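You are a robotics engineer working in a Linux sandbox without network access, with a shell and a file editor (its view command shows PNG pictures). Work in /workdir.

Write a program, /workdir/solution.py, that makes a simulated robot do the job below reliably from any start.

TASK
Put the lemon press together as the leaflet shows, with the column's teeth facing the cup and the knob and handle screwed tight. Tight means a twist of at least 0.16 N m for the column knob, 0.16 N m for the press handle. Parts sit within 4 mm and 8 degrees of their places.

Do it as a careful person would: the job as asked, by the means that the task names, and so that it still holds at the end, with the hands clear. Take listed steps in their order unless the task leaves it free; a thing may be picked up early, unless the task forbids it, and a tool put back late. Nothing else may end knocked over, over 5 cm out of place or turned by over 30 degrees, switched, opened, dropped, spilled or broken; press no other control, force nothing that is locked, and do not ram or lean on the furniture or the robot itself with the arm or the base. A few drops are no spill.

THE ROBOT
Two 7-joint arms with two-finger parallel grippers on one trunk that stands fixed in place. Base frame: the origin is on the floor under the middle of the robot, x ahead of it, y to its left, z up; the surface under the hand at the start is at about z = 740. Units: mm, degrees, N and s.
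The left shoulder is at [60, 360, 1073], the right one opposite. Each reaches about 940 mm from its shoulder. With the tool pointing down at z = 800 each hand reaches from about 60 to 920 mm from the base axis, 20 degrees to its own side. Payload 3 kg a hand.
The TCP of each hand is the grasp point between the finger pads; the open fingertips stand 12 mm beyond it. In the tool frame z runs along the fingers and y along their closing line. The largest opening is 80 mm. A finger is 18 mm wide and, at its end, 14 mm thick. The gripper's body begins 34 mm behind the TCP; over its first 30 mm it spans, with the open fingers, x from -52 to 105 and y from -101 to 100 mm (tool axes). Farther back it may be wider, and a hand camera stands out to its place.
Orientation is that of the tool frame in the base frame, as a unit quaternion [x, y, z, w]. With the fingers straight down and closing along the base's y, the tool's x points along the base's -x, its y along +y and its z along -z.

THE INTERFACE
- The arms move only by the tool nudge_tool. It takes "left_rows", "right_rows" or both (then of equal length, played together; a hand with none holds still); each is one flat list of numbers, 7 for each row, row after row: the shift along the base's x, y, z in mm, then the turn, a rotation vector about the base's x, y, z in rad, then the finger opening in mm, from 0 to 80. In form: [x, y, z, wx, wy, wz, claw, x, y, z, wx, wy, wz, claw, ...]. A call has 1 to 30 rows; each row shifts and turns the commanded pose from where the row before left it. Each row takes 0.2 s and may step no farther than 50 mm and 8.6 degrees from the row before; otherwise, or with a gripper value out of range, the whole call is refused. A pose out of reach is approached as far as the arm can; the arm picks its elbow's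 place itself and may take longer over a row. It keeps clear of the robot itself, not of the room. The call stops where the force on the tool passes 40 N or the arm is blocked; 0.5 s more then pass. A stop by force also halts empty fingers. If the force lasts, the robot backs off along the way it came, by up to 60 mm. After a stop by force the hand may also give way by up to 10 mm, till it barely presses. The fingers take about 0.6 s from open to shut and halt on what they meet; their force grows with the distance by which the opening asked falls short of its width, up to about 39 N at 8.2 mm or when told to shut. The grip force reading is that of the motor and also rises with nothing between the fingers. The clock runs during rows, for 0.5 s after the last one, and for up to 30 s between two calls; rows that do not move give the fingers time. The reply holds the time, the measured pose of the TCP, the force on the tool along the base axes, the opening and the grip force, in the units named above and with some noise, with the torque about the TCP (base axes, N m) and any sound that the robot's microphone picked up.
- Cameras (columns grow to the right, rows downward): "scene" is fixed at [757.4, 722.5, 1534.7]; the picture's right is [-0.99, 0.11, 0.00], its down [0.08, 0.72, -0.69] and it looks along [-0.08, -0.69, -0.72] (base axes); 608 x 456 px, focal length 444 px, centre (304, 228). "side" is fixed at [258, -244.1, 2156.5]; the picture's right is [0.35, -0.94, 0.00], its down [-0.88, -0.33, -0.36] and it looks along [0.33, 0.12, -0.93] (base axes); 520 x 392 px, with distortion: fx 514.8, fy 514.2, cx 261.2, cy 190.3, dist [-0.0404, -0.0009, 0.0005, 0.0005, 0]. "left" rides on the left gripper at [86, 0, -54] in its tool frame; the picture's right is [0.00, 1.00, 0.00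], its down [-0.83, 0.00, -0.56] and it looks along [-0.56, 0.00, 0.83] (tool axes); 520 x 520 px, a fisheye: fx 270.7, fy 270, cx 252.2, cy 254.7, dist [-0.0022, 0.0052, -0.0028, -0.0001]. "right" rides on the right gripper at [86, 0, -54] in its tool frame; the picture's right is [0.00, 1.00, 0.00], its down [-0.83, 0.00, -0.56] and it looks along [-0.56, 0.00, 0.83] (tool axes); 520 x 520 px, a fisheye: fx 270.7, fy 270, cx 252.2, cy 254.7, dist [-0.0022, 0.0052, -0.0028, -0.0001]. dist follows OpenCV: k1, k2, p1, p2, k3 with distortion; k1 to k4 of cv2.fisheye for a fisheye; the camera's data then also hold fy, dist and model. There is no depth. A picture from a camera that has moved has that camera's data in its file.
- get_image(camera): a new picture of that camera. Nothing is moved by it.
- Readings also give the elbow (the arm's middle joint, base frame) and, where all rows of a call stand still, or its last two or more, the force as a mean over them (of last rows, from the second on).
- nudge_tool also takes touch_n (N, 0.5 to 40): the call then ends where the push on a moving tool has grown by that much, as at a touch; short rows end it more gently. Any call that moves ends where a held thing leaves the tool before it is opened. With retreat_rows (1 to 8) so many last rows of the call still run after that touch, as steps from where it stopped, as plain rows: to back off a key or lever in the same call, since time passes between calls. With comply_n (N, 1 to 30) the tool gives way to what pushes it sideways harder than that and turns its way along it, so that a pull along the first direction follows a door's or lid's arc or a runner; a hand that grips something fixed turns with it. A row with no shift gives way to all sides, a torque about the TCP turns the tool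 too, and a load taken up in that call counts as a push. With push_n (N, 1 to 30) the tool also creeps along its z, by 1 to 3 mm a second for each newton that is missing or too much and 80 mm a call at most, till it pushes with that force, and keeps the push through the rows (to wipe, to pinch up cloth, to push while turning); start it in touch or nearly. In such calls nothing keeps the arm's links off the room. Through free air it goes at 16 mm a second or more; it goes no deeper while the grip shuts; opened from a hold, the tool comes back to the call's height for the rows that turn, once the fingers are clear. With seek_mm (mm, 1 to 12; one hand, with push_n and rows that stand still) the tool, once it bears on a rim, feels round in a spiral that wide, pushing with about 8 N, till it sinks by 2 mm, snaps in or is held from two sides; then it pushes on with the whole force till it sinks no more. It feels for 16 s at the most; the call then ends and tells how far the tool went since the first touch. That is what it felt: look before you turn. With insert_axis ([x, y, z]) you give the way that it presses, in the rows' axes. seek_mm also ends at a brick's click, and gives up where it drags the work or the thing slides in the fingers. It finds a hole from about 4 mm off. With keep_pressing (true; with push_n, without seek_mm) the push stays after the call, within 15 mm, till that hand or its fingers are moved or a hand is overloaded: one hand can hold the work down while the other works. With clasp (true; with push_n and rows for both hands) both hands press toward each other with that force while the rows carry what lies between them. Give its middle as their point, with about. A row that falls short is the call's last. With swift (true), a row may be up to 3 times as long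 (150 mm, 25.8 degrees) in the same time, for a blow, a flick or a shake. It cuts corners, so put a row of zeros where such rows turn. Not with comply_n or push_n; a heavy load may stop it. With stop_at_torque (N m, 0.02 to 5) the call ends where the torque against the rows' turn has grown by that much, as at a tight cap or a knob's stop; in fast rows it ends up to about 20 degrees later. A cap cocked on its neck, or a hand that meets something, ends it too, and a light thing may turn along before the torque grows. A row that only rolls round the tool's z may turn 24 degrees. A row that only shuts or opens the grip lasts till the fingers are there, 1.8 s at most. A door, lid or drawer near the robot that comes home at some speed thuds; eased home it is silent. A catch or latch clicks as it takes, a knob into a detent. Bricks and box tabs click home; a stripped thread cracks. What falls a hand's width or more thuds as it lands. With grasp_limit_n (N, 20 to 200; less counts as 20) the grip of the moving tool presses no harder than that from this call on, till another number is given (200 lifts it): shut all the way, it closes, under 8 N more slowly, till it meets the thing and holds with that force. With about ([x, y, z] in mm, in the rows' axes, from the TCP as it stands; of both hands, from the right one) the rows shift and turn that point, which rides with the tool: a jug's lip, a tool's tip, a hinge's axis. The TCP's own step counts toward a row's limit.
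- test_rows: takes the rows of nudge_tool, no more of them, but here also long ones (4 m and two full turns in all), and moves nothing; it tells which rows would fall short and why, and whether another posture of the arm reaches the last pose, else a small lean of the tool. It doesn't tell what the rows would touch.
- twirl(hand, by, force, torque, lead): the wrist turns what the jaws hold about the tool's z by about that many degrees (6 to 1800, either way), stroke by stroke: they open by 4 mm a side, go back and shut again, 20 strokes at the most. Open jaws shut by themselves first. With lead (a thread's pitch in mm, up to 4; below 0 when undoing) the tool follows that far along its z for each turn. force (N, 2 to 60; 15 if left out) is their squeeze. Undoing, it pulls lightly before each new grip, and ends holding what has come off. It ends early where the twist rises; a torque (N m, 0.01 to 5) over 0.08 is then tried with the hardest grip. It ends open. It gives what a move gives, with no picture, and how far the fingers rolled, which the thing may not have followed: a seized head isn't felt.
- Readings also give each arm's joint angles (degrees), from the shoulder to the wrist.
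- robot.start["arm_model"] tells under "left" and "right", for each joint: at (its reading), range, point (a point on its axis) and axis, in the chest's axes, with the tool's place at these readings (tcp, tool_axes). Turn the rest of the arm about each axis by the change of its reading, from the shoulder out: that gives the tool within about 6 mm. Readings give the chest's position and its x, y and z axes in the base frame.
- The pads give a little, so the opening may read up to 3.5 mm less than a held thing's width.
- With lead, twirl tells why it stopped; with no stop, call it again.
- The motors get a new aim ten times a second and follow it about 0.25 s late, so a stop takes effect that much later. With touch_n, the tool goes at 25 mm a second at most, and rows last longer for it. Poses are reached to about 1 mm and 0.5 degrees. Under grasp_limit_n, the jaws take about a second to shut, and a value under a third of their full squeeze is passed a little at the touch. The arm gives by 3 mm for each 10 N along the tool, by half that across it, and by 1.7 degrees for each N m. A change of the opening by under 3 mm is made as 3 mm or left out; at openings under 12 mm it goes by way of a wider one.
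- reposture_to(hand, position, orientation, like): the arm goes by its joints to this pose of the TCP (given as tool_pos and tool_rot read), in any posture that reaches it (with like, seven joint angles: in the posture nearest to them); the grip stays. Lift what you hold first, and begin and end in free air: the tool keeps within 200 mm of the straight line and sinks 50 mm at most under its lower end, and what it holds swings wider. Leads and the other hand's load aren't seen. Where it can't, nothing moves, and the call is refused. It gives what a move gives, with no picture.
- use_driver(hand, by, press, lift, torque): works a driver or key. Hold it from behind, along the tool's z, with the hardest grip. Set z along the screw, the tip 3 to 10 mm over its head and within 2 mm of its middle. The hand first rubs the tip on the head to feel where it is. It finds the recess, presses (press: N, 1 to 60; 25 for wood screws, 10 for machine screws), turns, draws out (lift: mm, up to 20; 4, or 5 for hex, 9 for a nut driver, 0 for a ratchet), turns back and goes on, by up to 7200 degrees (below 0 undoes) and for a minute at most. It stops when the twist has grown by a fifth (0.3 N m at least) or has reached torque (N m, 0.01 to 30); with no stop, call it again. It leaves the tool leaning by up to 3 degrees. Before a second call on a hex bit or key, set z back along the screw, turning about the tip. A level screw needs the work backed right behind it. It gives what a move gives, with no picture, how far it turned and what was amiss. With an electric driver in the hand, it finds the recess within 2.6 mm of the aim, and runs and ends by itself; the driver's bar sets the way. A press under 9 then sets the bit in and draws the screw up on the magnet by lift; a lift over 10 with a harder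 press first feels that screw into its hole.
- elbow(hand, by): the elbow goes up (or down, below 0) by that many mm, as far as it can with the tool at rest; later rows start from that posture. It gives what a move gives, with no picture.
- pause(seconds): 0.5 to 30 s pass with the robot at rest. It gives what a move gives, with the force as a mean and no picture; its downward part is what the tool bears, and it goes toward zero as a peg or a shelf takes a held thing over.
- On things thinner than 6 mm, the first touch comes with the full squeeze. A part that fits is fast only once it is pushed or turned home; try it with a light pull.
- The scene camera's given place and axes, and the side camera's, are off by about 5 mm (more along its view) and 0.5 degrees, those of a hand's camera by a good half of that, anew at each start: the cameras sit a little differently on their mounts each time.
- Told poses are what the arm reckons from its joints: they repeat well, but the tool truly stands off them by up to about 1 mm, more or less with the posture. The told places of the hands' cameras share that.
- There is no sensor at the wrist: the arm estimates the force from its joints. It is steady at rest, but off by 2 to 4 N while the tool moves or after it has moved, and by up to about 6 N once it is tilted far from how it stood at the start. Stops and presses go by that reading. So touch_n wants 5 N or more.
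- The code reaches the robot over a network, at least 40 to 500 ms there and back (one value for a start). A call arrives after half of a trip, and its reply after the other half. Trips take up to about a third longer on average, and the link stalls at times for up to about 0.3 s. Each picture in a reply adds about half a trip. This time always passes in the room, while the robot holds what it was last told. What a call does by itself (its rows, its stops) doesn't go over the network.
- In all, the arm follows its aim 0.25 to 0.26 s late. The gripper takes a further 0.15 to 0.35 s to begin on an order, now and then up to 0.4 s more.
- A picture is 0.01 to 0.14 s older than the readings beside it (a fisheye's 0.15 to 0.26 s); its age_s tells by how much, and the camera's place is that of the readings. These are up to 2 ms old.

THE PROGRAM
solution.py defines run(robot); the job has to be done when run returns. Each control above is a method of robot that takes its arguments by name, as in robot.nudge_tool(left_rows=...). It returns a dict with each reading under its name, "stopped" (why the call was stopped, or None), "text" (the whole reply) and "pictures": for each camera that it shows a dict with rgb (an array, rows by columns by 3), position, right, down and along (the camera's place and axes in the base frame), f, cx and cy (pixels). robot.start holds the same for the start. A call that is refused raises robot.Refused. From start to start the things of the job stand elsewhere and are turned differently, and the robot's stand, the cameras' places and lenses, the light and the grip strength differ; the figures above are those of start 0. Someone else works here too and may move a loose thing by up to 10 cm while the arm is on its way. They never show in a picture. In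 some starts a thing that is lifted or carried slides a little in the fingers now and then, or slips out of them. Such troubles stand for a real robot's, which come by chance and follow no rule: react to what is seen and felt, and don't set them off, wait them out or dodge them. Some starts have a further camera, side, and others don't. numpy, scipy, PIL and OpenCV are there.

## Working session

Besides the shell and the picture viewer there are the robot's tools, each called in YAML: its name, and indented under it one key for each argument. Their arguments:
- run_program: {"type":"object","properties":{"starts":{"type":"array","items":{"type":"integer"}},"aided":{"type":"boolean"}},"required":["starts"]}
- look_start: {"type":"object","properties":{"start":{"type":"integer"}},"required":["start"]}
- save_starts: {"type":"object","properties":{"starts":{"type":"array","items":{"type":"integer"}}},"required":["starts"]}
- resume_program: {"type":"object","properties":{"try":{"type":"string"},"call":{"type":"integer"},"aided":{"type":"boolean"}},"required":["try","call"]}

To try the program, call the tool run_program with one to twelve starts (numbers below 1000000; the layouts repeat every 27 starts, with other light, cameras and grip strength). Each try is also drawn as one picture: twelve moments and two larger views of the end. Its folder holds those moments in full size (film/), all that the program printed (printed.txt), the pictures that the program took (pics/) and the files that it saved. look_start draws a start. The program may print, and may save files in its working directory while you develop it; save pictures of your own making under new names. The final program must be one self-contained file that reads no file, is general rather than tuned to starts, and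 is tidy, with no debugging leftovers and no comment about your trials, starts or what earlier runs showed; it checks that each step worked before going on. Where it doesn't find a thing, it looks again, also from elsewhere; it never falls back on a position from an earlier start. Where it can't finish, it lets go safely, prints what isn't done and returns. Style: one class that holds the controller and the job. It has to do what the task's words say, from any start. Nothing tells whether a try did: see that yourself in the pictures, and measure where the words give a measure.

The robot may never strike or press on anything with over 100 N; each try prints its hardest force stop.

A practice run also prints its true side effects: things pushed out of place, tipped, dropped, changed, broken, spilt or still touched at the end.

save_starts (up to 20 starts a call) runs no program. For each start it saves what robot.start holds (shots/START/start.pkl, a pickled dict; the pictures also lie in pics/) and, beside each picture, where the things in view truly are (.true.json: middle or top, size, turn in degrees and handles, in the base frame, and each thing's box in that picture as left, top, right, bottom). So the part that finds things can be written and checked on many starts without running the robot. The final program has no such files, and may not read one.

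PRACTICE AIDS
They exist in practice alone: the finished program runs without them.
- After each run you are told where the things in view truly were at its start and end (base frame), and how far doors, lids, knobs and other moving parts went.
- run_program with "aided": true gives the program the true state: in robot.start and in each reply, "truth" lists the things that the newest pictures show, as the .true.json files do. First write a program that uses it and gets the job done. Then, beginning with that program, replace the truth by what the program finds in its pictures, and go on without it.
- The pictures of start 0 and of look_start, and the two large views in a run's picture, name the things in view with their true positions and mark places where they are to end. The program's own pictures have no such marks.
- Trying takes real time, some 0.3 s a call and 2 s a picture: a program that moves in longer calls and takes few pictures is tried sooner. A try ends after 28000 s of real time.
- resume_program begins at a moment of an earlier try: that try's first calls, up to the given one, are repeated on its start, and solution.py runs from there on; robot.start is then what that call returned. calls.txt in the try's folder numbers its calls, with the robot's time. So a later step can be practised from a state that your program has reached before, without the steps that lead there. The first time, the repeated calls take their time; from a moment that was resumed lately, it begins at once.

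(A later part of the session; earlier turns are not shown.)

```bash
cd /workdir; cat src/30_vision.py src/40_search.py
```

```text
# ---------------------------------------------------------------- fitting a shape to pictures

def to_pixels(view, points):
    """Where points of the base frame appear in a fisheye view."""
    local = (points - view.eye[:3, 3]) @ view.eye[:3, :3]
    off_axis = np.hypot(local[..., 0], local[..., 1]) + 1e-9
    angle = np.arctan2(off_axis, local[..., 2])
    scale = angle * np.polyval([*view.dist[::-1], 1], angle ** 2) / off_axis
    return local[..., :2] * scale[..., None] * view.focal + view.centre


def in_picture(view, pixels, margin=4):
    inside = np.all((pixels > margin) & (pixels < np.array(view.rgb.shape[1::-1]) - 1 - margin), -1)
    return inside & (length(pixels - view.centre) < IMAGE_CIRCLE - margin)


def sample(image, pixels):
    pixels = pixels.astype(np.float32)
    return cv2.remap(image, pixels[..., 0], pixels[..., 1], cv2.INTER_LINEAR, borderMode=cv2.BORDER_REPLICATE)


def hidden(eye, points, faces):
    """Which points lie behind any of the triangles."""
    rays = (points - eye).astype(np.float32)
    a, b, c = (faces - eye).astype(np.float32).transpose(1, 0, 2)
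    volume = np.sum(a * np.cross(c, b), 1)
    a, b, c, volume = (array[volume > 0] for array in (a, b, c, volume))
    u, v, w = (rays @ np.cross(p, q).T for p, q in ((b, a), (c, b), (a, c)))
    return np.any((u >= 0) & (v >= 0) & (w >= 0) & (u + v + w > volume), 1)


def visible_edges(shape, view, blockers):
    """Evenly spread points on the outline and the creases of a placed shape, with their normals in the picture."""
    eye = view.eye[:3, 3]
    start, end, first, second = shape.edges.transpose(1, 0, 2)
    facing = [np.sum(normal * (eye - start), 1) > 0 for normal in (first, second)]
    outline = facing[0] != facing[1]
    chosen = np.flatnonzero(outline | (facing[0] & (np.sum(first * second, 1) < CREASE)))
    run = np.r_[0, np.cumsum(length(to_pixels(view, end[chosen]) - to_pixels(view, start[chosen])))]
    spacing = max(3.0, run[-1] / 500)
    marks = np.arange(spacing / 2, run[-1], spacing)
    slot = np.searchsorted(run, marks) - 1
    index, share = chosen[slot], (marks - run[slot]) / np.diff(run)[slot]
    points = start[index] + share[:, None] * (end - start)[index]
    outward = unit(first + second)[index]
    pixels = to_pixels(view, points)
    seen = in_picture(view, pixels)
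    seen[seen] = ~hidden(eye, (points + 0.4 * outward)[seen], np.concatenate([shape.faces, *blockers]))
    along = unit(to_pixels(view, points + 0.1 * unit(end - start)[index]) - pixels)
    normals = np.c_[-along[:, 1], along[:, 0]]
    normals *= np.where(np.sum(normals * (to_pixels(view, points + 0.1 * outward) - pixels), 1) < 0, -1, 1)[:, None]
    tones = np.where(outline[index], shape.edge_tones[index], -1)
    return Record(points=points[seen], pixels=pixels[seen], normals=normals[seen], tones=tones[seen],
                  index=index[seen], share=share[seen], whole=len(points))


def orangeness(colour):
    return (colour[..., 0] - colour[..., 1]) / (colour[..., 0] + 20)


def edge_strength(view, edges, reach):
    """How much the picture looks like the wanted edge, in half pixels across each edge point."""
    steps = np.arange(-2 * reach - 2, 2 * reach + 3) / 2
    across = edges.pixels[:, None] + steps[:, None] * edges.normals[:, None]
    along = (edges.normals @ [[0, 1], [-1, 0]])[:, None]
    colour = sum(sample(view.rgb, across + side * along) for side in (-1.2, 0, 1.2)) / 3
    rise = (colour[:, 4:] - colour[:, :-4]) + (colour[:, 3:-1] - colour[:, 1:-3])
    strength = length(rise) / (colour.mean((1, 2))[:, None] + 25)
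    dark, orange = edges.tones == DARK, edges.tones == ORANGE
    strength[dark] *= np.where(rise[dark].sum(-1) > 0, 1, 0.3)
    strength[orange] *= np.where(orangeness(colour[orange, :-4]) > ORANGENESS, 1, 0.3)
    return strength


def saturated(strength):
    return strength ** 2 / (strength ** 2 + CLEAR_EDGE ** 2)


def nearest_edge(strength):
    """For each row, the offset (pixels) of the best peak near the middle, and how clear it is."""
    before, peak, after = strength[:, :-2], strength[:, 1:-1], strength[:, 2:]
    offsets = (np.arange(peak.shape[1]) - peak.shape[1] // 2) / 2
    merit = ((peak >= before) & (peak > after)) * np.sqrt(peak) * np.exp(-(offsets / 2.5) ** 2)
    best = np.arange(len(peak)), merit.argmax(1)
    finer = (before - after)[best] / np.minimum((before - 2 * peak + after)[best], -1e-6) / 4
    found = merit[best] > 0
    return (offsets[best[1]] + finer) * found, saturated(peak[best]) * found


def edge_slopes(view, edges, axes):
    """Pixels that each edge point moves across itself for a mm or a degree along or about the axes."""
    arms = edges.points - axes[:3, 3]
    motions = [np.broadcast_to(axis, arms.shape) for axis in axes[:3, :3].T]
    motions += [np.radians(np.cross(axis, arms)) for axis in axes[:3, :3].T]
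    moved = to_pixels(view, edges.points + 0.05 * np.array(motions))
    return np.sum((moved - edges.pixels) * edges.normals, -1).T / 0.05


def search_step(slopes, strength, reach):
    """The step, in spreads of the prior, that lays most edge points on edges; tried on a lattice."""
    _, sizes, directions = np.linalg.svd(slopes / math.sqrt(len(slopes)), full_matrices=False)
    spans = np.minimum(2.5 * sizes, reach)
    pitch = 0.8
    while np.prod(2 * (spans // pitch) + 1) > 6000:
        pitch *= 1.1
    ticks = [np.arange(-(span // pitch), span // pitch + 1) * pitch / (size + 1e-9) for span, size in zip(spans, sizes)]
    steps = np.array(list(itertools.product(*ticks))) @ directions
    merit = np.sqrt(saturated(strength)).astype(np.float32)
    merit = cv2.GaussianBlur(merit, (0, 1), pitch) - cv2.GaussianBlur(merit, (0, 1), 8 + 2 * pitch)
    merit[:, [0, -1]] = 0
    some = np.arange(0, len(slopes), 1 + len(slopes) // 500)
    slots = np.clip(np.rint(2 * (steps @ slopes[some].T + reach)), 0, 4 * reach).astype(np.int32)
    return steps[np.argmax(merit[some, slots].mean(1) - 0.004 * np.sum(steps ** 2, 1))]


def fit(sights, axes, spread, reach):
    """Finds the motion that lays a shape's edges on those of the pictures.

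    Each sight is a view, the shape as it is expected, and the triangles that may hide it. The spread tells
    how far the shape may be off: mm along the axes and degrees about them. Edges are sought within reach pixels.
    """
    spread, state = np.array(spread, float), np.zeros(6)
    result = Record(motion=np.eye(4), match=0.0, seen=0.0)
    for span in [reach] * (reach > 4) + [max(4, reach // 2)] * (reach > 12) + [4] * 4:
        slopes, strength, whole = [], [], 0
        for view, shape, blockers in sights:
            edges = visible_edges(placed(shape, result.motion), view, blockers)
            whole += edges.whole
            if len(edges.points):
                slopes.append(edge_slopes(view, edges, axes) * spread)
                strength.append(edge_strength(view, edges, span))
        if sum(map(len, slopes)) < 15:
            return Record(motion=np.eye(4), match=0.0, seen=0.0)
        slopes, strength = np.concatenate(slopes), np.concatenate(strength)
        if span > 4:
            state = state + search_step(slopes, strength, span)
        else:
            offsets, clearness = nearest_edge(strength)
            step = np.zeros(6)
            for scale in (1.5, 1.0, 0.7, 0.6):
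                agree = clearness / (1 + ((offsets - slopes @ step) / scale) ** 2) ** 2
                weighted = slopes.T * agree / 1.2 ** 2
                step = np.linalg.solve(weighted @ slopes + np.eye(6), weighted @ offsets - state)
            state = state + step
            result.match = np.mean(np.sqrt(clearness) * np.exp(-(offsets - slopes @ step) ** 2 / 1.5))
            result.seen = len(slopes) / whole
        result.motion = axes @ frame(*(state * spread).reshape(2, 3)) @ inverse(axes)
    return result


def worth(result):
    """A fit's match, with a discount if little of the shape is in sight: a few points may match by chance."""
    return result.match * ramp(result.seen, 0.05, 0.45)


def light_on(view, points, blockers):
    """The logarithm of the brightness at these points; NaN where the view does not show them."""
    pixels = to_pixels(view, points)
    seen = in_picture(view, pixels) & ~hidden(view.eye[:3, 3], points, np.concatenate(blockers))
    return np.where(seen, np.log(sample(view.rgb, pixels[None])[0].mean(-1) + 20), np.nan)


def teeth(view, column, blockers):
    """How clearly the column's side to -y shows teeth: over 1 if it does, NaN if the view cannot tell."""
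    heights = np.arange(108, 168, 0.5)
    points = apply(column, np.c_[0 * heights, 0 * heights - 9.5, heights])
    ends = to_pixels(view, points[[0, -1]])
    if dot(unit(view.eye[:3, 3] - points[0]), -column[:3, 1]) < 0.35 or length(ends[1] - ends[0]) < 44:
        return np.nan
    light, window = light_on(view, points, blockers), np.hanning(len(points))
    ripple = (light - light @ window / window.sum()) * window
    return abs(np.mean(ripple * np.exp(2j * np.pi * heights / TOOTH_PITCH))) / 0.01


def mouth(view, cup, blockers):
    """The same for the cup's top: its mouth shows streaks of light, whereas its bottom is evenly shaded."""
    spots = np.array([(x, y, 0) for x in range(-18, 19, 4) for y in range(-18, 19, 4) if math.hypot(x, y) <= 20])
    points = apply(cup, spots + (0, 0, 52.5))
    if dot(unit(view.eye[:3, 3] - points.mean(0)), cup[:3, 2]) < 0.15:
        return np.nan
    light = light_on(view, points, blockers)
    return np.std(light - spots @ np.linalg.pinv(spots) @ light) / 0.045


def bore(view, knob, blockers):
    """The same for the knob's underside, which has a black hole in its middle."""
    cross = (1, 0), (0, 1), (-1, 0), (0, -1)
    points = apply(knob, np.array([(radius * x, radius * y, -0.5) for radius in (1.5, 8) for x, y in cross]))
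    if dot(unit(view.eye[:3, 3] - points[0]), -knob[:3, 2]) < 0.3:
        return np.nan
    light = light_on(view, points, blockers)
    return (light[4:].min() - light[:4].min()) / 0.2

# ---------------------------------------------------------------- searching the table by colour

CELL, LAYER, LAYERS = 4.0, 8.0, 26
GRID = np.stack(np.meshgrid(np.arange(500, 1120, CELL), np.arange(-660, 700, CELL), indexing="ij"), -1)
ANYWHERE = np.ones(GRID.shape[:2], bool)


def grid_at(height):
    return np.dstack([GRID, np.full(GRID.shape[:2], TABLE + height)])


def cells_of(points):
    cells = np.clip(np.rint((points[..., :2] - GRID[0, 0]) / CELL).astype(int), 0, np.array(GRID.shape[:2]) - 1)
    return cells[..., 0], cells[..., 1]


def tone_map(view):
    """How much each pixel looks like each tone, judged against the table's own colour; last, whether it counts."""
    own = np.zeros(view.rgb.shape[:2], np.uint8)
    outline = to_pixels(view, apply(view.tool, cloud(joined(PALM, both_fingers(FINGER, view.gap)), 3)[0]))
    columns, rows = outline[in_picture(view, outline, 0)].astype(int).T
    own[rows, columns] = 1
    free = 1.0 - cv2.dilate(own, np.ones((13, 13)))
    logs = np.log(cv2.blur(view.rgb, (2, 2)) + 4)
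    table = to_pixels(view, grid_at(0)[15:95, 50:-50])
    counts = in_picture(view, table) & (sample(free, table) > 0.5)
    red, green, blue = (logs - np.median(sample(logs, table)[counts], 0)).transpose(2, 0, 1)
    light = (red + green + blue) / 3
    orange, grey = ramp(red - green, 0.12, 0.3), ramp(blue - red, 0.15, 0.4)
    bare = (1 - orange) * (1 - grey) * ramp(light, -0.75, -0.45)
    tones = [orange, grey * ramp(light, 0.0, -0.35), grey * ramp(light, -0.7, -0.1), bare * ramp(light, 0.05, 0.3),
             grey * ramp(light, -0.1, 0.3), bare, np.ones_like(bare)]
    return (np.dstack(tones) * free[..., None]).astype(np.float32)


def tone_volume(views, ground=ANYWHERE, count=LAYERS):
    """For each tone, layer and cell, how well the views that see it against this ground agree on that tone."""
    maps = [tone_map(view) for view in views]
    layers = []
    for height in np.arange(count) * LAYER:
        seen = []
        for view, tones in zip(views, maps):
            pixels, eye = to_pixels(view, grid_at(height)), view.eye[:2, 3]
            behind = eye + (GRID - eye) / (1 - height / (view.eye[2, 3] - TABLE))
            weight = ramp(length(GRID - eye), 750, 250) * in_picture(view, pixels) * ground[cells_of(behind)]
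            seen.append((sample(tones, pixels) * weight[..., None]).astype(np.float32))
        total = sum(seen)
        agreed = total[..., :-1] / (total[..., -1:] + 0.1 + 0.5 * (ground is not ANYWHERE))
        agreed[..., BARE] = np.sqrt(agreed[..., BARE])
        layers.append(agreed)
    return np.ascontiguousarray(np.transpose(layers, (3, 0, 1, 2)))


def table_top(views):
    """The cells of the grid that lie on the table."""
    bare = tone_volume(views, count=1)[BARE, 0] > 0.85
    bare = cv2.erode(bare.astype(np.uint8), np.ones((3, 3)))
    outlines = cv2.findContours(bare, cv2.RETR_EXTERNAL, cv2.CHAIN_APPROX_SIMPLE)[0]
    corners = cv2.boxPoints(cv2.minAreaRect(max(outlines, key=cv2.contourArea)))
    return cv2.fillConvexPoly(bare * 0, np.rint(corners).astype(np.int32), 1) > 0


def top_view(shape):
    """What a shape shows from above: for each tone some points, with bare table round about."""
    points, tones = cloud(shape, 2)
    order = np.argsort(-points[:, 2])
    cells, first = np.unique(np.rint(points[order, :2] / 3).astype(int), axis=0, return_index=True)
    points, tones = points[order[first]], tones[order[first]]
    corner = cells.min(0) - 6
    covered = np.zeros(np.ptp(cells, axis=0) + 13, np.uint8)
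    covered[tuple((cells - corner).T)] = 1
    distance = cv2.distanceTransform(1 - covered, cv2.DIST_L2, 3)
    rim = (np.argwhere((distance > 1.5) & (distance < 3.5)) + corner) * 3.0
    groups = {tone: points[(tones == tone) & (points[:, 2] < (LAYERS - 1) * LAYER)] for tone in set(tones)}
    groups[BARE] = np.c_[rim, np.zeros(len(rim))]
    random = np.random.default_rng(0)
    return {tone: random.permutation(group)[:90] for tone, group in groups.items() if len(group) > 8}


def likely_places(volume, shape, yaws, free, count):
    """The poses on the free part of the table at which the colours suit the shape best."""
    groups = top_view(shape)
    margin = int(max(length(group[:, :2]).max() for group in groups.values()) / CELL) + 2
    border = (0, 0), (margin, margin), (margin, margin)
    padded = {tone: np.pad(volume[tone] * (free | (tone == BARE)), border) for tone in groups}
    rows, columns = free.shape
    scores = np.ones((len(yaws), rows, columns), np.float32)
    for score, yaw in zip(scores, yaws):
        for tone, group in groups.items():
            cells = np.rint(apply(spin(yaw), group) / [CELL, CELL, LAYER]).astype(int) + [margin, margin, 0]
            score *= sum(padded[tone][k, i:i + rows, j:j + columns] for i, j, k in cells) / len(cells)
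    places = []
    for _ in range(count):
        turn, i, j = np.unravel_index(scores.argmax(), scores.shape)
        places.append(standing(*GRID[i, j], TABLE, yaws[turn]))
        scores[abs(wrapped(yaws - yaws[turn])) < 45, max(i - 5, 0):i + 6, max(j - 5, 0):j + 6] = 0
    return places


def nearest(views, pose):
    """The four views that see a place on the table best."""
    return sorted(views, key=lambda view: length(view.eye[:3, 3] + 150 * view.eye[:3, 2] - pose[:3, 3]))[:4]
```

run_program:
  starts: [186,187,188,189,190,191,192,193,194,195,196,197]
  aided: false

```text
start 186: the program ran to its end; ended at 1315 s after 747 calls; force stops 0; side effects: none; picture: runs/058_start186/film.png
truly, at the start (base frame, mm): press foot middle [754.0, 83.0, 776.0], turned -92.0 degrees; juice cup middle [618.0, 342.0, 766.0], turned -110.0 degrees; toothed column middle [929.0, 266.0, 847.0], turned 9.0 degrees; ring arm middle [803.0, 421.0, 753.0], turned 110.0 degrees; juice funnel middle [704.0, -313.0, 764.0], turned 25.0 degrees; strainer cone middle [635.0, 235.0, 758.0], turned 33.0 degrees; return spring middle [746.0, 280.0, 758.0], turned 42.0 degrees; press head middle [701.0, -132.0, 763.0], turned 96.0 degrees; column knob middle [722.0, -220.0, 750.0], turned -72.0 degrees; press handle middle [941.0, 192.0, 833.0], turned -81.0 degrees; press leaflet middle [924.0, -232.0, 873.0], turned -94.0 degrees
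truly, at the end (base frame, mm): press foot middle [641.0, 68.0, 776.0], turned -20.0 degrees; juice cup middle [633.0, 44.0, 778.0], turned -130.0 degrees; toothed column middle [656.0, 110.0, 853.0], turned -21.0 degrees; ring arm middle [639.0, 64.0, 848.0], turned -21.0 degrees; juice funnel middle [643.0, 40.0, 837.0], turned -21.0 degrees; strainer cone middle [632.0, 42.0, 868.0], turned 43.0 degrees; return spring middle [657.0, 111.0, 880.0], turned 21.0 degrees; press head middle [650.0, 67.0, 920.0], turned -22.0 degrees; column knob middle [656.0, 110.0, 952.0], turned -48.0 degrees; press handle middle [695.0, 92.0, 991.0], turned -142.0 degrees
Looking again: the arm is not where it was.
The press is put together.

start 187: the program ran to its end; ended at 169 s after 62 calls; force stops 0; side effects: none; picture: runs/058_start187/film.png
truly, at the start (base frame, mm): press foot middle [756.0, 7.0, 776.0], turned -62.0 degrees; juice cup middle [575.0, 376.0, 766.0], turned -2.0 degrees; toothed column middle [778.0, 240.0, 847.0], turned -12.0 degrees; ring arm middle [619.0, 222.0, 753.0], turned 130.0 degrees; juice funnel middle [717.0, -430.0, 764.0], turned 32.0 degrees; strainer cone middle [780.0, -243.0, 758.0], turned -175.0 degrees; return spring middle [837.0, 361.0, 758.0], turned 80.0 degrees; press head middle [653.0, -200.0, 763.0], turned -106.0 degrees; column knob middle [817.0, -319.0, 750.0], turned 23.0 degrees; press handle middle [763.0, 167.0, 833.0], turned -102.0 degrees; drying block middle [771.0, 206.0, 764.0], turned -102.0 degrees
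truly, at the end (base frame, mm): press foot middle [756.0, 7.0, 776.0], turned -62.0 degrees; juice cup middle [575.0, 376.0, 766.0], turned -2.0 degrees; toothed column middle [778.0, 240.0, 847.0], turned -12.0 degrees; ring arm middle [619.0, 222.0, 753.0], turned 130.0 degrees; juice funnel middle [717.0, -430.0, 764.0], turned 32.0 degrees; strainer cone middle [780.0, -243.0, 758.0], turned -175.0 degrees; return spring middle [837.0, 361.0, 758.0], turned 80.0 degrees; press head middle [653.0, -200.0, 763.0], turned -106.0 degrees; column knob middle [817.0, -319.0, 750.0], turned 23.0 degrees; press handle middle [763.0, 167.0, 833.0], turned -102.0 degrees
Stopped: the cameras did not find the fingers of the right hand. Not fitted: cup, column, arm, funnel, strainer, spring, head, knob, handle.

start 188: the program ran to its end; ended at 1296 s after 782 calls; force stops 0; side effects: none; picture: runs/058_start188/film.png
truly, at the start (base frame, mm): press foot middle [745.0, 80.0, 776.0], turned -90.0 degrees; juice cup middle [685.0, 423.0, 766.0], turned 171.0 degrees; toothed column middle [843.0, 365.0, 847.0], turned -13.0 degrees; ring arm middle [648.0, 280.0, 753.0], turned 131.0 degrees; juice funnel middle [775.0, -360.0, 764.0], turned 47.0 degrees; strainer cone middle [809.0, -55.0, 758.0], turned 121.0 degrees; return spring middle [903.0, 193.0, 758.0], turned 26.0 degrees; press head middle [662.0, -156.0, 763.0], turned 179.0 degrees; column knob middle [651.0, -354.0, 750.0], turned -136.0 degrees; press handle middle [826.0, 292.0, 833.0], turned -103.0 degrees; drying block middle [835.0, 331.0, 764.0], turned -103.0 degrees
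truly, at the end (base frame, mm): press foot middle [663.0, 87.0, 776.0], turned -160.0 degrees; juice cup middle [655.0, 111.0, 778.0], turned 146.0 degrees; toothed column middle [678.0, 45.0, 853.0], turned -162.0 degrees; ring arm middle [663.0, 91.0, 848.0], turned -162.0 degrees; juice funnel middle [646.0, 109.0, 837.0], turned -162.0 degrees; strainer cone middle [657.0, 114.0, 868.0], turned 64.0 degrees; return spring middle [679.0, 45.0, 880.0], turned 43.0 degrees; press head middle [656.0, 83.0, 920.0], turned -163.0 degrees; column knob middle [678.0, 45.0, 952.0], turned -50.0 degrees; press handle middle [638.0, 34.0, 991.0], turned -132.0 degrees
Looking again: the knob is not where it was.
The press is put together.

start 189: the program ran to its end; ended at 2847 s after 1263 calls; force stops 0; side effects: none; picture: runs/058_start189/film.png
truly, at the start (base frame, mm): press foot middle [658.0, -35.0, 776.0], turned 79.0 degrees; juice cup middle [717.0, 247.0, 766.0], turned 120.0 degrees; toothed column middle [921.0, 132.0, 847.0], turned -25.0 degrees; ring arm middle [665.0, 130.0, 753.0], turned 74.0 degrees; juice funnel middle [686.0, -394.0, 764.0], turned -154.0 degrees; strainer cone middle [815.0, -142.0, 758.0], turned 98.0 degrees; return spring middle [756.0, 394.0, 758.0], turned 61.0 degrees; press head middle [686.0, -234.0, 763.0], turned 161.0 degrees; column knob middle [788.0, 52.0, 750.0], turned 87.0 degrees; press handle middle [889.0, 64.0, 833.0], turned -115.0 degrees
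truly, at the end (base frame, mm): press foot middle [656.0, -74.0, 776.0], turned -80.0 degrees; juice cup middle [631.0, -78.0, 778.0], turned 100.0 degrees; toothed column middle [700.0, -67.0, 853.0], turned -82.0 degrees; ring arm middle [652.0, -73.0, 848.0], turned -82.0 degrees; juice funnel middle [632.0, -88.0, 837.0], turned -85.0 degrees; strainer cone middle [631.0, -78.0, 868.0], turned 113.0 degrees; return spring middle [700.0, -67.0, 880.0], turned 47.0 degrees; press head middle [659.0, -81.0, 921.0], turned -83.0 degrees; column knob middle [700.0, -67.0, 952.0], turned 168.0 degrees; press handle middle [704.0, -108.0, 991.0], turned -173.0 degrees
The press is put together.

start 190: the program ran to its end; ended at 1210 s after 712 calls; force stops 0; side effects: none; picture: runs/058_start190/film.png
truly, at the start (base frame, mm): press foot middle [770.0, 86.0, 776.0], turned -86.0 degrees; juice cup middle [716.0, 432.0, 766.0], turned 133.0 degrees; toothed column middle [840.0, 392.0, 847.0], turned -3.0 degrees; ring arm middle [659.0, 297.0, 753.0], turned -132.0 degrees; juice funnel middle [666.0, -376.0, 764.0], turned 150.0 degrees; strainer cone middle [720.0, -202.0, 758.0], turned -55.0 degrees; return spring middle [788.0, 228.0, 758.0], turned 22.0 degrees; press head middle [675.0, -59.0, 763.0], turned 72.0 degrees; column knob middle [568.0, -217.0, 750.0], turned -101.0 degrees; press handle middle [836.0, 317.0, 833.0], turned -93.0 degrees; drying block middle [838.0, 357.0, 764.0], turned -93.0 degrees
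truly, at the end (base frame, mm): press foot middle [678.0, 97.0, 776.0], turned -100.0 degrees; juice cup middle [654.0, 101.0, 778.0], turned 107.0 degrees; toothed column middle [723.0, 89.0, 853.0], turned -102.0 degrees; ring arm middle [675.0, 99.0, 848.0], turned -102.0 degrees; juice funnel middle [652.0, 92.0, 837.0], turned -102.0 degrees; strainer cone middle [653.0, 103.0, 868.0], turned -35.0 degrees; return spring middle [723.0, 88.0, 880.0], turned 10.0 degrees; press head middle [679.0, 89.0, 921.0], turned -102.0 degrees; column knob middle [722.0, 89.0, 952.0], turned -83.0 degrees; press handle middle [713.0, 49.0, 991.0], turned -117.0 degrees
The press is put together.

start 191: the program ran to its end; ended at 570 s after 322 calls; force stops 0; side effects: none; picture: runs/058_start191/film.png
truly, at the start (base frame, mm): press foot middle [696.0, 22.0, 776.0], turned 17.0 degrees; juice cup middle [720.0, 401.0, 766.0], turned 66.0 degrees; toothed column middle [782.0, 268.0, 847.0], turned 10.0 degrees; ring arm middle [631.0, 222.0, 753.0], turned 118.0 degrees; juice funnel middle [723.0, -384.0, 764.0], turned -80.0 degrees; strainer cone middle [773.0, -224.0, 758.0], turned -63.0 degrees; return spring middle [839.0, 93.0, 758.0], turned 30.0 degrees; press head middle [641.0, -209.0, 763.0], turned -97.0 degrees; column knob middle [652.0, -113.0, 750.0], turned -173.0 degrees; press handle middle [795.0, 194.0, 833.0], turned -80.0 degrees; drying block middle [788.0, 234.0, 764.0], turned -80.0 degrees
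truly, at the end (base frame, mm): press foot middle [664.0, 68.0, 776.0], turned -20.0 degrees; juice cup middle [656.0, 44.0, 778.0], turned 32.0 degrees; toothed column middle [679.0, 110.0, 853.0], turned -20.0 degrees; ring arm middle [728.0, 175.0, 774.0], turned 74.0 degrees; juice funnel middle [723.0, -384.0, 764.0], turned -80.0 degrees; strainer cone middle [773.0, -224.0, 758.0], turned -63.0 degrees; return spring middle [682.0, 326.0, 758.0], turned 31.0 degrees; press head middle [641.0, -209.0, 763.0], turned -97.0 degrees; column knob middle [652.0, -113.0, 750.0], turned -173.0 degrees; press handle middle [755.0, 400.0, 797.0], turned -61.0 degrees
Looking again: the spring slipped out of the fingers.
Looking again: the arm slipped out of the fingers.
Stopped: there is no way to fit the arm. Not fitted: arm, funnel, strainer, spring, head, knob, handle.

start 192: the program ran to its end; ended at 1450 s after 850 calls; force stops 0; side effects: none; picture: runs/058_start192/film.png
truly, at the start (base frame, mm): press foot middle [709.0, 59.0, 776.0], turned -106.0 degrees; juice cup middle [658.0, 459.0, 766.0], turned 132.0 degrees; toothed column middle [802.0, 340.0, 847.0], turned 22.0 degrees; ring arm middle [623.0, 293.0, 753.0], turned 25.0 degrees; juice funnel middle [719.0, -317.0, 764.0], turned -50.0 degrees; strainer cone middle [779.0, -137.0, 758.0], turned -138.0 degrees; return spring middle [826.0, 180.0, 758.0], turned -72.0 degrees; press head middle [656.0, -149.0, 763.0], turned 168.0 degrees; column knob middle [613.0, -265.0, 750.0], turned 5.0 degrees; press handle middle [830.0, 271.0, 833.0], turned -68.0 degrees; drying block middle [815.0, 308.0, 764.0], turned -68.0 degrees
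truly, at the end (base frame, mm): press foot middle [656.0, 31.0, 776.0], turned -100.0 degrees; juice cup middle [630.0, 35.0, 778.0], turned 92.0 degrees; toothed column middle [700.0, 23.0, 853.0], turned -101.0 degrees; ring arm middle [652.0, 33.0, 848.0], turned -101.0 degrees; juice funnel middle [631.0, 26.0, 837.0], turned -100.0 degrees; strainer cone middle [632.0, 36.0, 868.0], turned -164.0 degrees; return spring middle [700.0, 22.0, 880.0], turned -97.0 degrees; press head middle [656.0, 23.0, 921.0], turned -103.0 degrees; column knob middle [700.0, 23.0, 952.0], turned 20.0 degrees; press handle middle [689.0, -18.0, 991.0], turned -95.0 degrees
Looking again: the cup slipped out of the fingers.
Looking again: the handle slipped out of the fingers.
The press is put together.

start 193: the program ran to its end; ended at 619 s after 276 calls; force stops 0; side effects: none; picture: runs/058_start193/film.png
truly, at the start (base frame, mm): press foot middle [690.0, 76.0, 776.0], turned -27.0 degrees; juice cup middle [701.0, 474.0, 766.0], turned 77.0 degrees; toothed column middle [772.0, 346.0, 847.0], turned -12.0 degrees; ring arm middle [626.0, 312.0, 753.0], turned 92.0 degrees; juice funnel middle [678.0, -299.0, 764.0], turned 152.0 degrees; strainer cone middle [883.0, 117.0, 758.0], turned -36.0 degrees; return spring middle [866.0, 346.0, 758.0], turned 80.0 degrees; press head middle [745.0, -109.0, 763.0], turned 109.0 degrees; column knob middle [610.0, -147.0, 750.0], turned -120.0 degrees; press handle middle [756.0, 273.0, 833.0], turned -102.0 degrees
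truly, at the end (base frame, mm): press foot middle [656.0, 15.0, 776.0], turned -80.0 degrees; juice cup middle [632.0, 10.0, 778.0], turned 42.0 degrees; toothed column middle [700.0, 23.0, 853.0], turned -80.0 degrees; ring arm middle [610.0, 53.0, 786.0], turned 1.0 degrees; juice funnel middle [678.0, -299.0, 764.0], turned 152.0 degrees; strainer cone middle [883.0, 117.0, 758.0], turned -36.0 degrees; return spring middle [866.0, 346.0, 758.0], turned 80.0 degrees; press head middle [745.0, -109.0, 763.0], turned 109.0 degrees; column knob middle [610.0, -147.0, 750.0], turned -120.0 degrees; press handle middle [756.0, 273.0, 833.0], turned -102.0 degrees
Looking again: the arm slipped out of the fingers.
Stopped: the cameras did not find the arm. Not fitted: arm, funnel, strainer, spring, head, knob, handle.

start 194: the program ran to its end; ended at 1193 s after 711 calls; force stops 0; side effects: none; picture: runs/058_start194/film.png
truly, at the start (base frame, mm): press foot middle [715.0, -33.0, 776.0], turned -93.0 degrees; juice cup middle [716.0, 322.0, 766.0], turned 99.0 degrees; toothed column middle [882.0, 268.0, 847.0], turned 5.0 degrees; ring arm middle [673.0, 141.0, 753.0], turned -19.0 degrees; juice funnel middle [646.0, -416.0, 764.0], turned 24.0 degrees; strainer cone middle [808.0, -194.0, 758.0], turned 78.0 degrees; return spring middle [642.0, 315.0, 758.0], turned -139.0 degrees; press head middle [681.0, -275.0, 763.0], turned 99.0 degrees; column knob middle [828.0, -305.0, 750.0], turned -112.0 degrees; press handle middle [889.0, 193.0, 833.0], turned -85.0 degrees
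truly, at the end (base frame, mm): press foot middle [701.0, -28.0, 776.0], turned -80.0 degrees; juice cup middle [675.0, -33.0, 778.0], turned 64.0 degrees; toothed column middle [745.0, -21.0, 853.0], turned -81.0 degrees; ring arm middle [696.0, -28.0, 849.0], turned -82.0 degrees; juice funnel middle [678.0, -41.0, 837.0], turned -81.0 degrees; strainer cone middle [675.0, -30.0, 868.0], turned 87.0 degrees; return spring middle [744.0, -21.0, 880.0], turned -159.0 degrees; press head middle [704.0, -35.0, 921.0], turned -83.0 degrees; column knob middle [745.0, -21.0, 952.0], turned 20.0 degrees; press handle middle [749.0, -62.0, 991.0], turned -53.0 degrees
The press is put together.

start 195: the program ran to its end; ended at 1220 s after 715 calls; force stops 0; side effects: none; picture: runs/058_start195/film.png
truly, at the start (base frame, mm): press foot middle [702.0, -1.0, 776.0], turned -103.0 degrees; juice cup middle [616.0, 390.0, 766.0], turned -130.0 degrees; toothed column middle [882.0, 161.0, 847.0], turned 11.0 degrees; ring arm middle [695.0, 236.0, 753.0], turned -52.0 degrees; juice funnel middle [668.0, -392.0, 764.0], turned -58.0 degrees; strainer cone middle [767.0, -198.0, 758.0], turned -175.0 degrees; return spring middle [737.0, 383.0, 758.0], turned -85.0 degrees; press head middle [648.0, -174.0, 763.0], turned -89.0 degrees; column knob middle [814.0, -330.0, 750.0], turned 129.0 degrees; press handle middle [896.0, 87.0, 833.0], turned -79.0 degrees; press leaflet middle [972.0, -294.0, 873.0], turned -88.0 degrees
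truly, at the end (base frame, mm): press foot middle [659.0, 30.0, 776.0], turned -100.0 degrees; juice cup middle [635.0, 35.0, 778.0], turned -171.0 degrees; toothed column middle [703.0, 23.0, 853.0], turned -101.0 degrees; ring arm middle [655.0, 32.0, 849.0], turned -101.0 degrees; juice funnel middle [632.0, 25.0, 837.0], turned -100.0 degrees; strainer cone middle [635.0, 37.0, 868.0], turned -157.0 degrees; return spring middle [703.0, 23.0, 880.0], turned -112.0 degrees; press head middle [659.0, 22.0, 921.0], turned -102.0 degrees; column knob middle [703.0, 23.0, 952.0], turned -104.0 degrees; press handle middle [693.0, -17.0, 991.0], turned -116.0 degrees
The press is put together.

start 196: the program ran to its end; ended at 1327 s after 786 calls; force stops 0; side effects: none; picture: runs/058_start196/film.png
truly, at the start (base frame, mm): press foot middle [725.0, 9.0, 776.0], turned -2.0 degrees; juice cup middle [933.0, 304.0, 766.0], turned 79.0 degrees; toothed column middle [827.0, 264.0, 847.0], turned -14.0 degrees; ring arm middle [659.0, 268.0, 753.0], turned -148.0 degrees; juice funnel middle [768.0, -383.0, 764.0], turned -84.0 degrees; strainer cone middle [798.0, -156.0, 758.0], turned -1.0 degrees; return spring middle [910.0, 98.0, 758.0], turned 107.0 degrees; press head middle [633.0, -165.0, 763.0], turned -171.0 degrees; column knob middle [826.0, -255.0, 750.0], turned -33.0 degrees; press handle middle [809.0, 191.0, 833.0], turned -104.0 degrees; press leaflet middle [979.0, -291.0, 873.0], turned -90.0 degrees
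truly, at the end (base frame, mm): press foot middle [655.0, 58.0, 776.0], turned -80.0 degrees; juice cup middle [631.0, 54.0, 778.0], turned 118.0 degrees; toothed column middle [699.0, 65.0, 853.0], turned -82.0 degrees; ring arm middle [651.0, 58.0, 848.0], turned -82.0 degrees; juice funnel middle [633.0, 44.0, 837.0], turned -81.0 degrees; strainer cone middle [630.0, 55.0, 868.0], turned 23.0 degrees; return spring middle [700.0, 66.0, 880.0], turned 116.0 degrees; press head middle [658.0, 50.0, 920.0], turned -82.0 degrees; column knob middle [699.0, 65.0, 952.0], turned 140.0 degrees; press handle middle [703.0, 23.0, 991.0], turned -128.0 degrees
The press is put together.

start 197: the program ran to its end; ended at 1324 s after 731 calls; force stops 0; side effects: none; picture: runs/058_start197/film.png
truly, at the start (base frame, mm): press foot middle [658.0, 16.0, 776.0], turned -144.0 degrees; juice cup middle [839.0, 419.0, 766.0], turned 62.0 degrees; toothed column middle [852.0, 272.0, 847.0], turned -20.0 degrees; ring arm middle [712.0, 236.0, 753.0], turned -3.0 degrees; juice funnel middle [679.0, -381.0, 764.0], turned 18.0 degrees; strainer cone middle [805.0, -176.0, 758.0], turned -150.0 degrees; return spring middle [822.0, 98.0, 758.0], turned 18.0 degrees; press head middle [648.0, -185.0, 763.0], turned -69.0 degrees; column knob middle [818.0, -377.0, 750.0], turned -87.0 degrees; press handle middle [827.0, 201.0, 833.0], turned -110.0 degrees
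truly, at the end (base frame, mm): press foot middle [658.0, 16.0, 776.0], turned -144.0 degrees; juice cup middle [644.0, 36.0, 778.0], turned 21.0 degrees; toothed column middle [685.0, -20.0, 853.0], turned -145.0 degrees; ring arm middle [657.0, 20.0, 849.0], turned -145.0 degrees; juice funnel middle [636.0, 32.0, 837.0], turned -145.0 degrees; strainer cone middle [646.0, 39.0, 868.0], turned -130.0 degrees; return spring middle [685.0, -20.0, 880.0], turned -37.0 degrees; press head middle [653.0, 10.0, 921.0], turned -147.0 degrees; column knob middle [684.0, -20.0, 952.0], turned 23.0 degrees; press handle middle [649.0, -42.0, 991.0], turned -117.0 degrees
Looking again: the arm is not where it was.
The press is put together.
```

```bash
cd /workdir; ls runs/058_start187 runs/058_start187/pics | head -70; cat runs/058_start187/pics/$(ls runs/058_start187/pics | grep right.json | sed -n 2p); cat dev/rp.py
```

```text
runs/058_start187:
calls.txt
film
film.png
pics
printed.txt
solution.py

runs/058_start187/pics:
000_left.json
000_left.png
000_right.json
000_right.png
000_scene.json
000_scene.png
000_side.json
000_side.png
005_left.json
005_left.png
007_left.json
007_left.png
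010_left.json
010_left.png
012_left.json
012_left.png
018_right.json
018_right.png
020_right.json
020_right.png
023_right.json
023_right.png
025_right.json
025_right.png
031_left.json
031_left.png
033_left.json
033_left.png
036_left.json
036_left.png
038_left.json
038_left.png
044_right.json
044_right.png
046_right.json
046_right.png
049_right.json
049_right.png
051_right.json
051_right.png
057_left.json
057_left.png
059_left.json
059_left.png
062_left.json
062_left.png
064_left.json
064_left.png
069_right.json
069_right.png
071_right.json
071_right.png
074_right.json
074_right.png
076_right.json
076_right.png
{"position": [472.9, -249.7, 1094.4], "right": [0.0065, 1.0, -0.0031], "down": [0.8252, -0.0036, 0.5648], "along": [0.5648, -0.0062, -0.8252], "f": 270.7, "cx": 252.2, "cy": 254.7, "fy": 270.0, "dist": [-0.0022, 0.0052, -0.0028, -0.0001], "model": "fisheye", "age_s": 0.241}from eng import *
import time
np.set_printoptions(suppress=True,precision=2,linewidth=200)
def rd(run): return sorted(glob.glob(f'/workdir/runs/*{run}'))[-1]
def RV(run,n):
    d=load(f'{rd(run)}/v{n:04d}.pkl'); v=Record(**d['view']); v.rgb=v.rgb.astype(np.float32); v.id=f'{run[-7:]},{n}'; v.state=d; v.truth=d['truth']; return v
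def JOB(v):
    J=LemonPressJob(Record(start={})); d=v.state; J.poses=dict(d['poses']); J.held=d['held']; J.mounts=d['mounts']; J.riders=d['riders']; J.fitted=J.riders['foot']; J.table=d['table']; J.site=d['site']; return J
def show(v,name,pose=None,S=500,pad=15):
    J=JOB(v)
    if pose is None: pose=v.tool@J.held.pose if J.held and J.held.name==name else J.poses[name]
    return overlay(v,[(placed(SHAPES[name],pose),J.blockers(v,name))],S,pad)
if __name__=='__main__':
    ims=[]
    for a in sys.argv[2:]:
        run,n,name=a.split(','); v=RV(run,int(n))
        ims.append(lab(cv2.resize(v.rgb[:,:,::-1].astype(np.uint8),(500,500)),v.id) if name=='raw' else show(v,name))
    mont(ims,int(sys.argv[1]),'/workdir/v.png')
```

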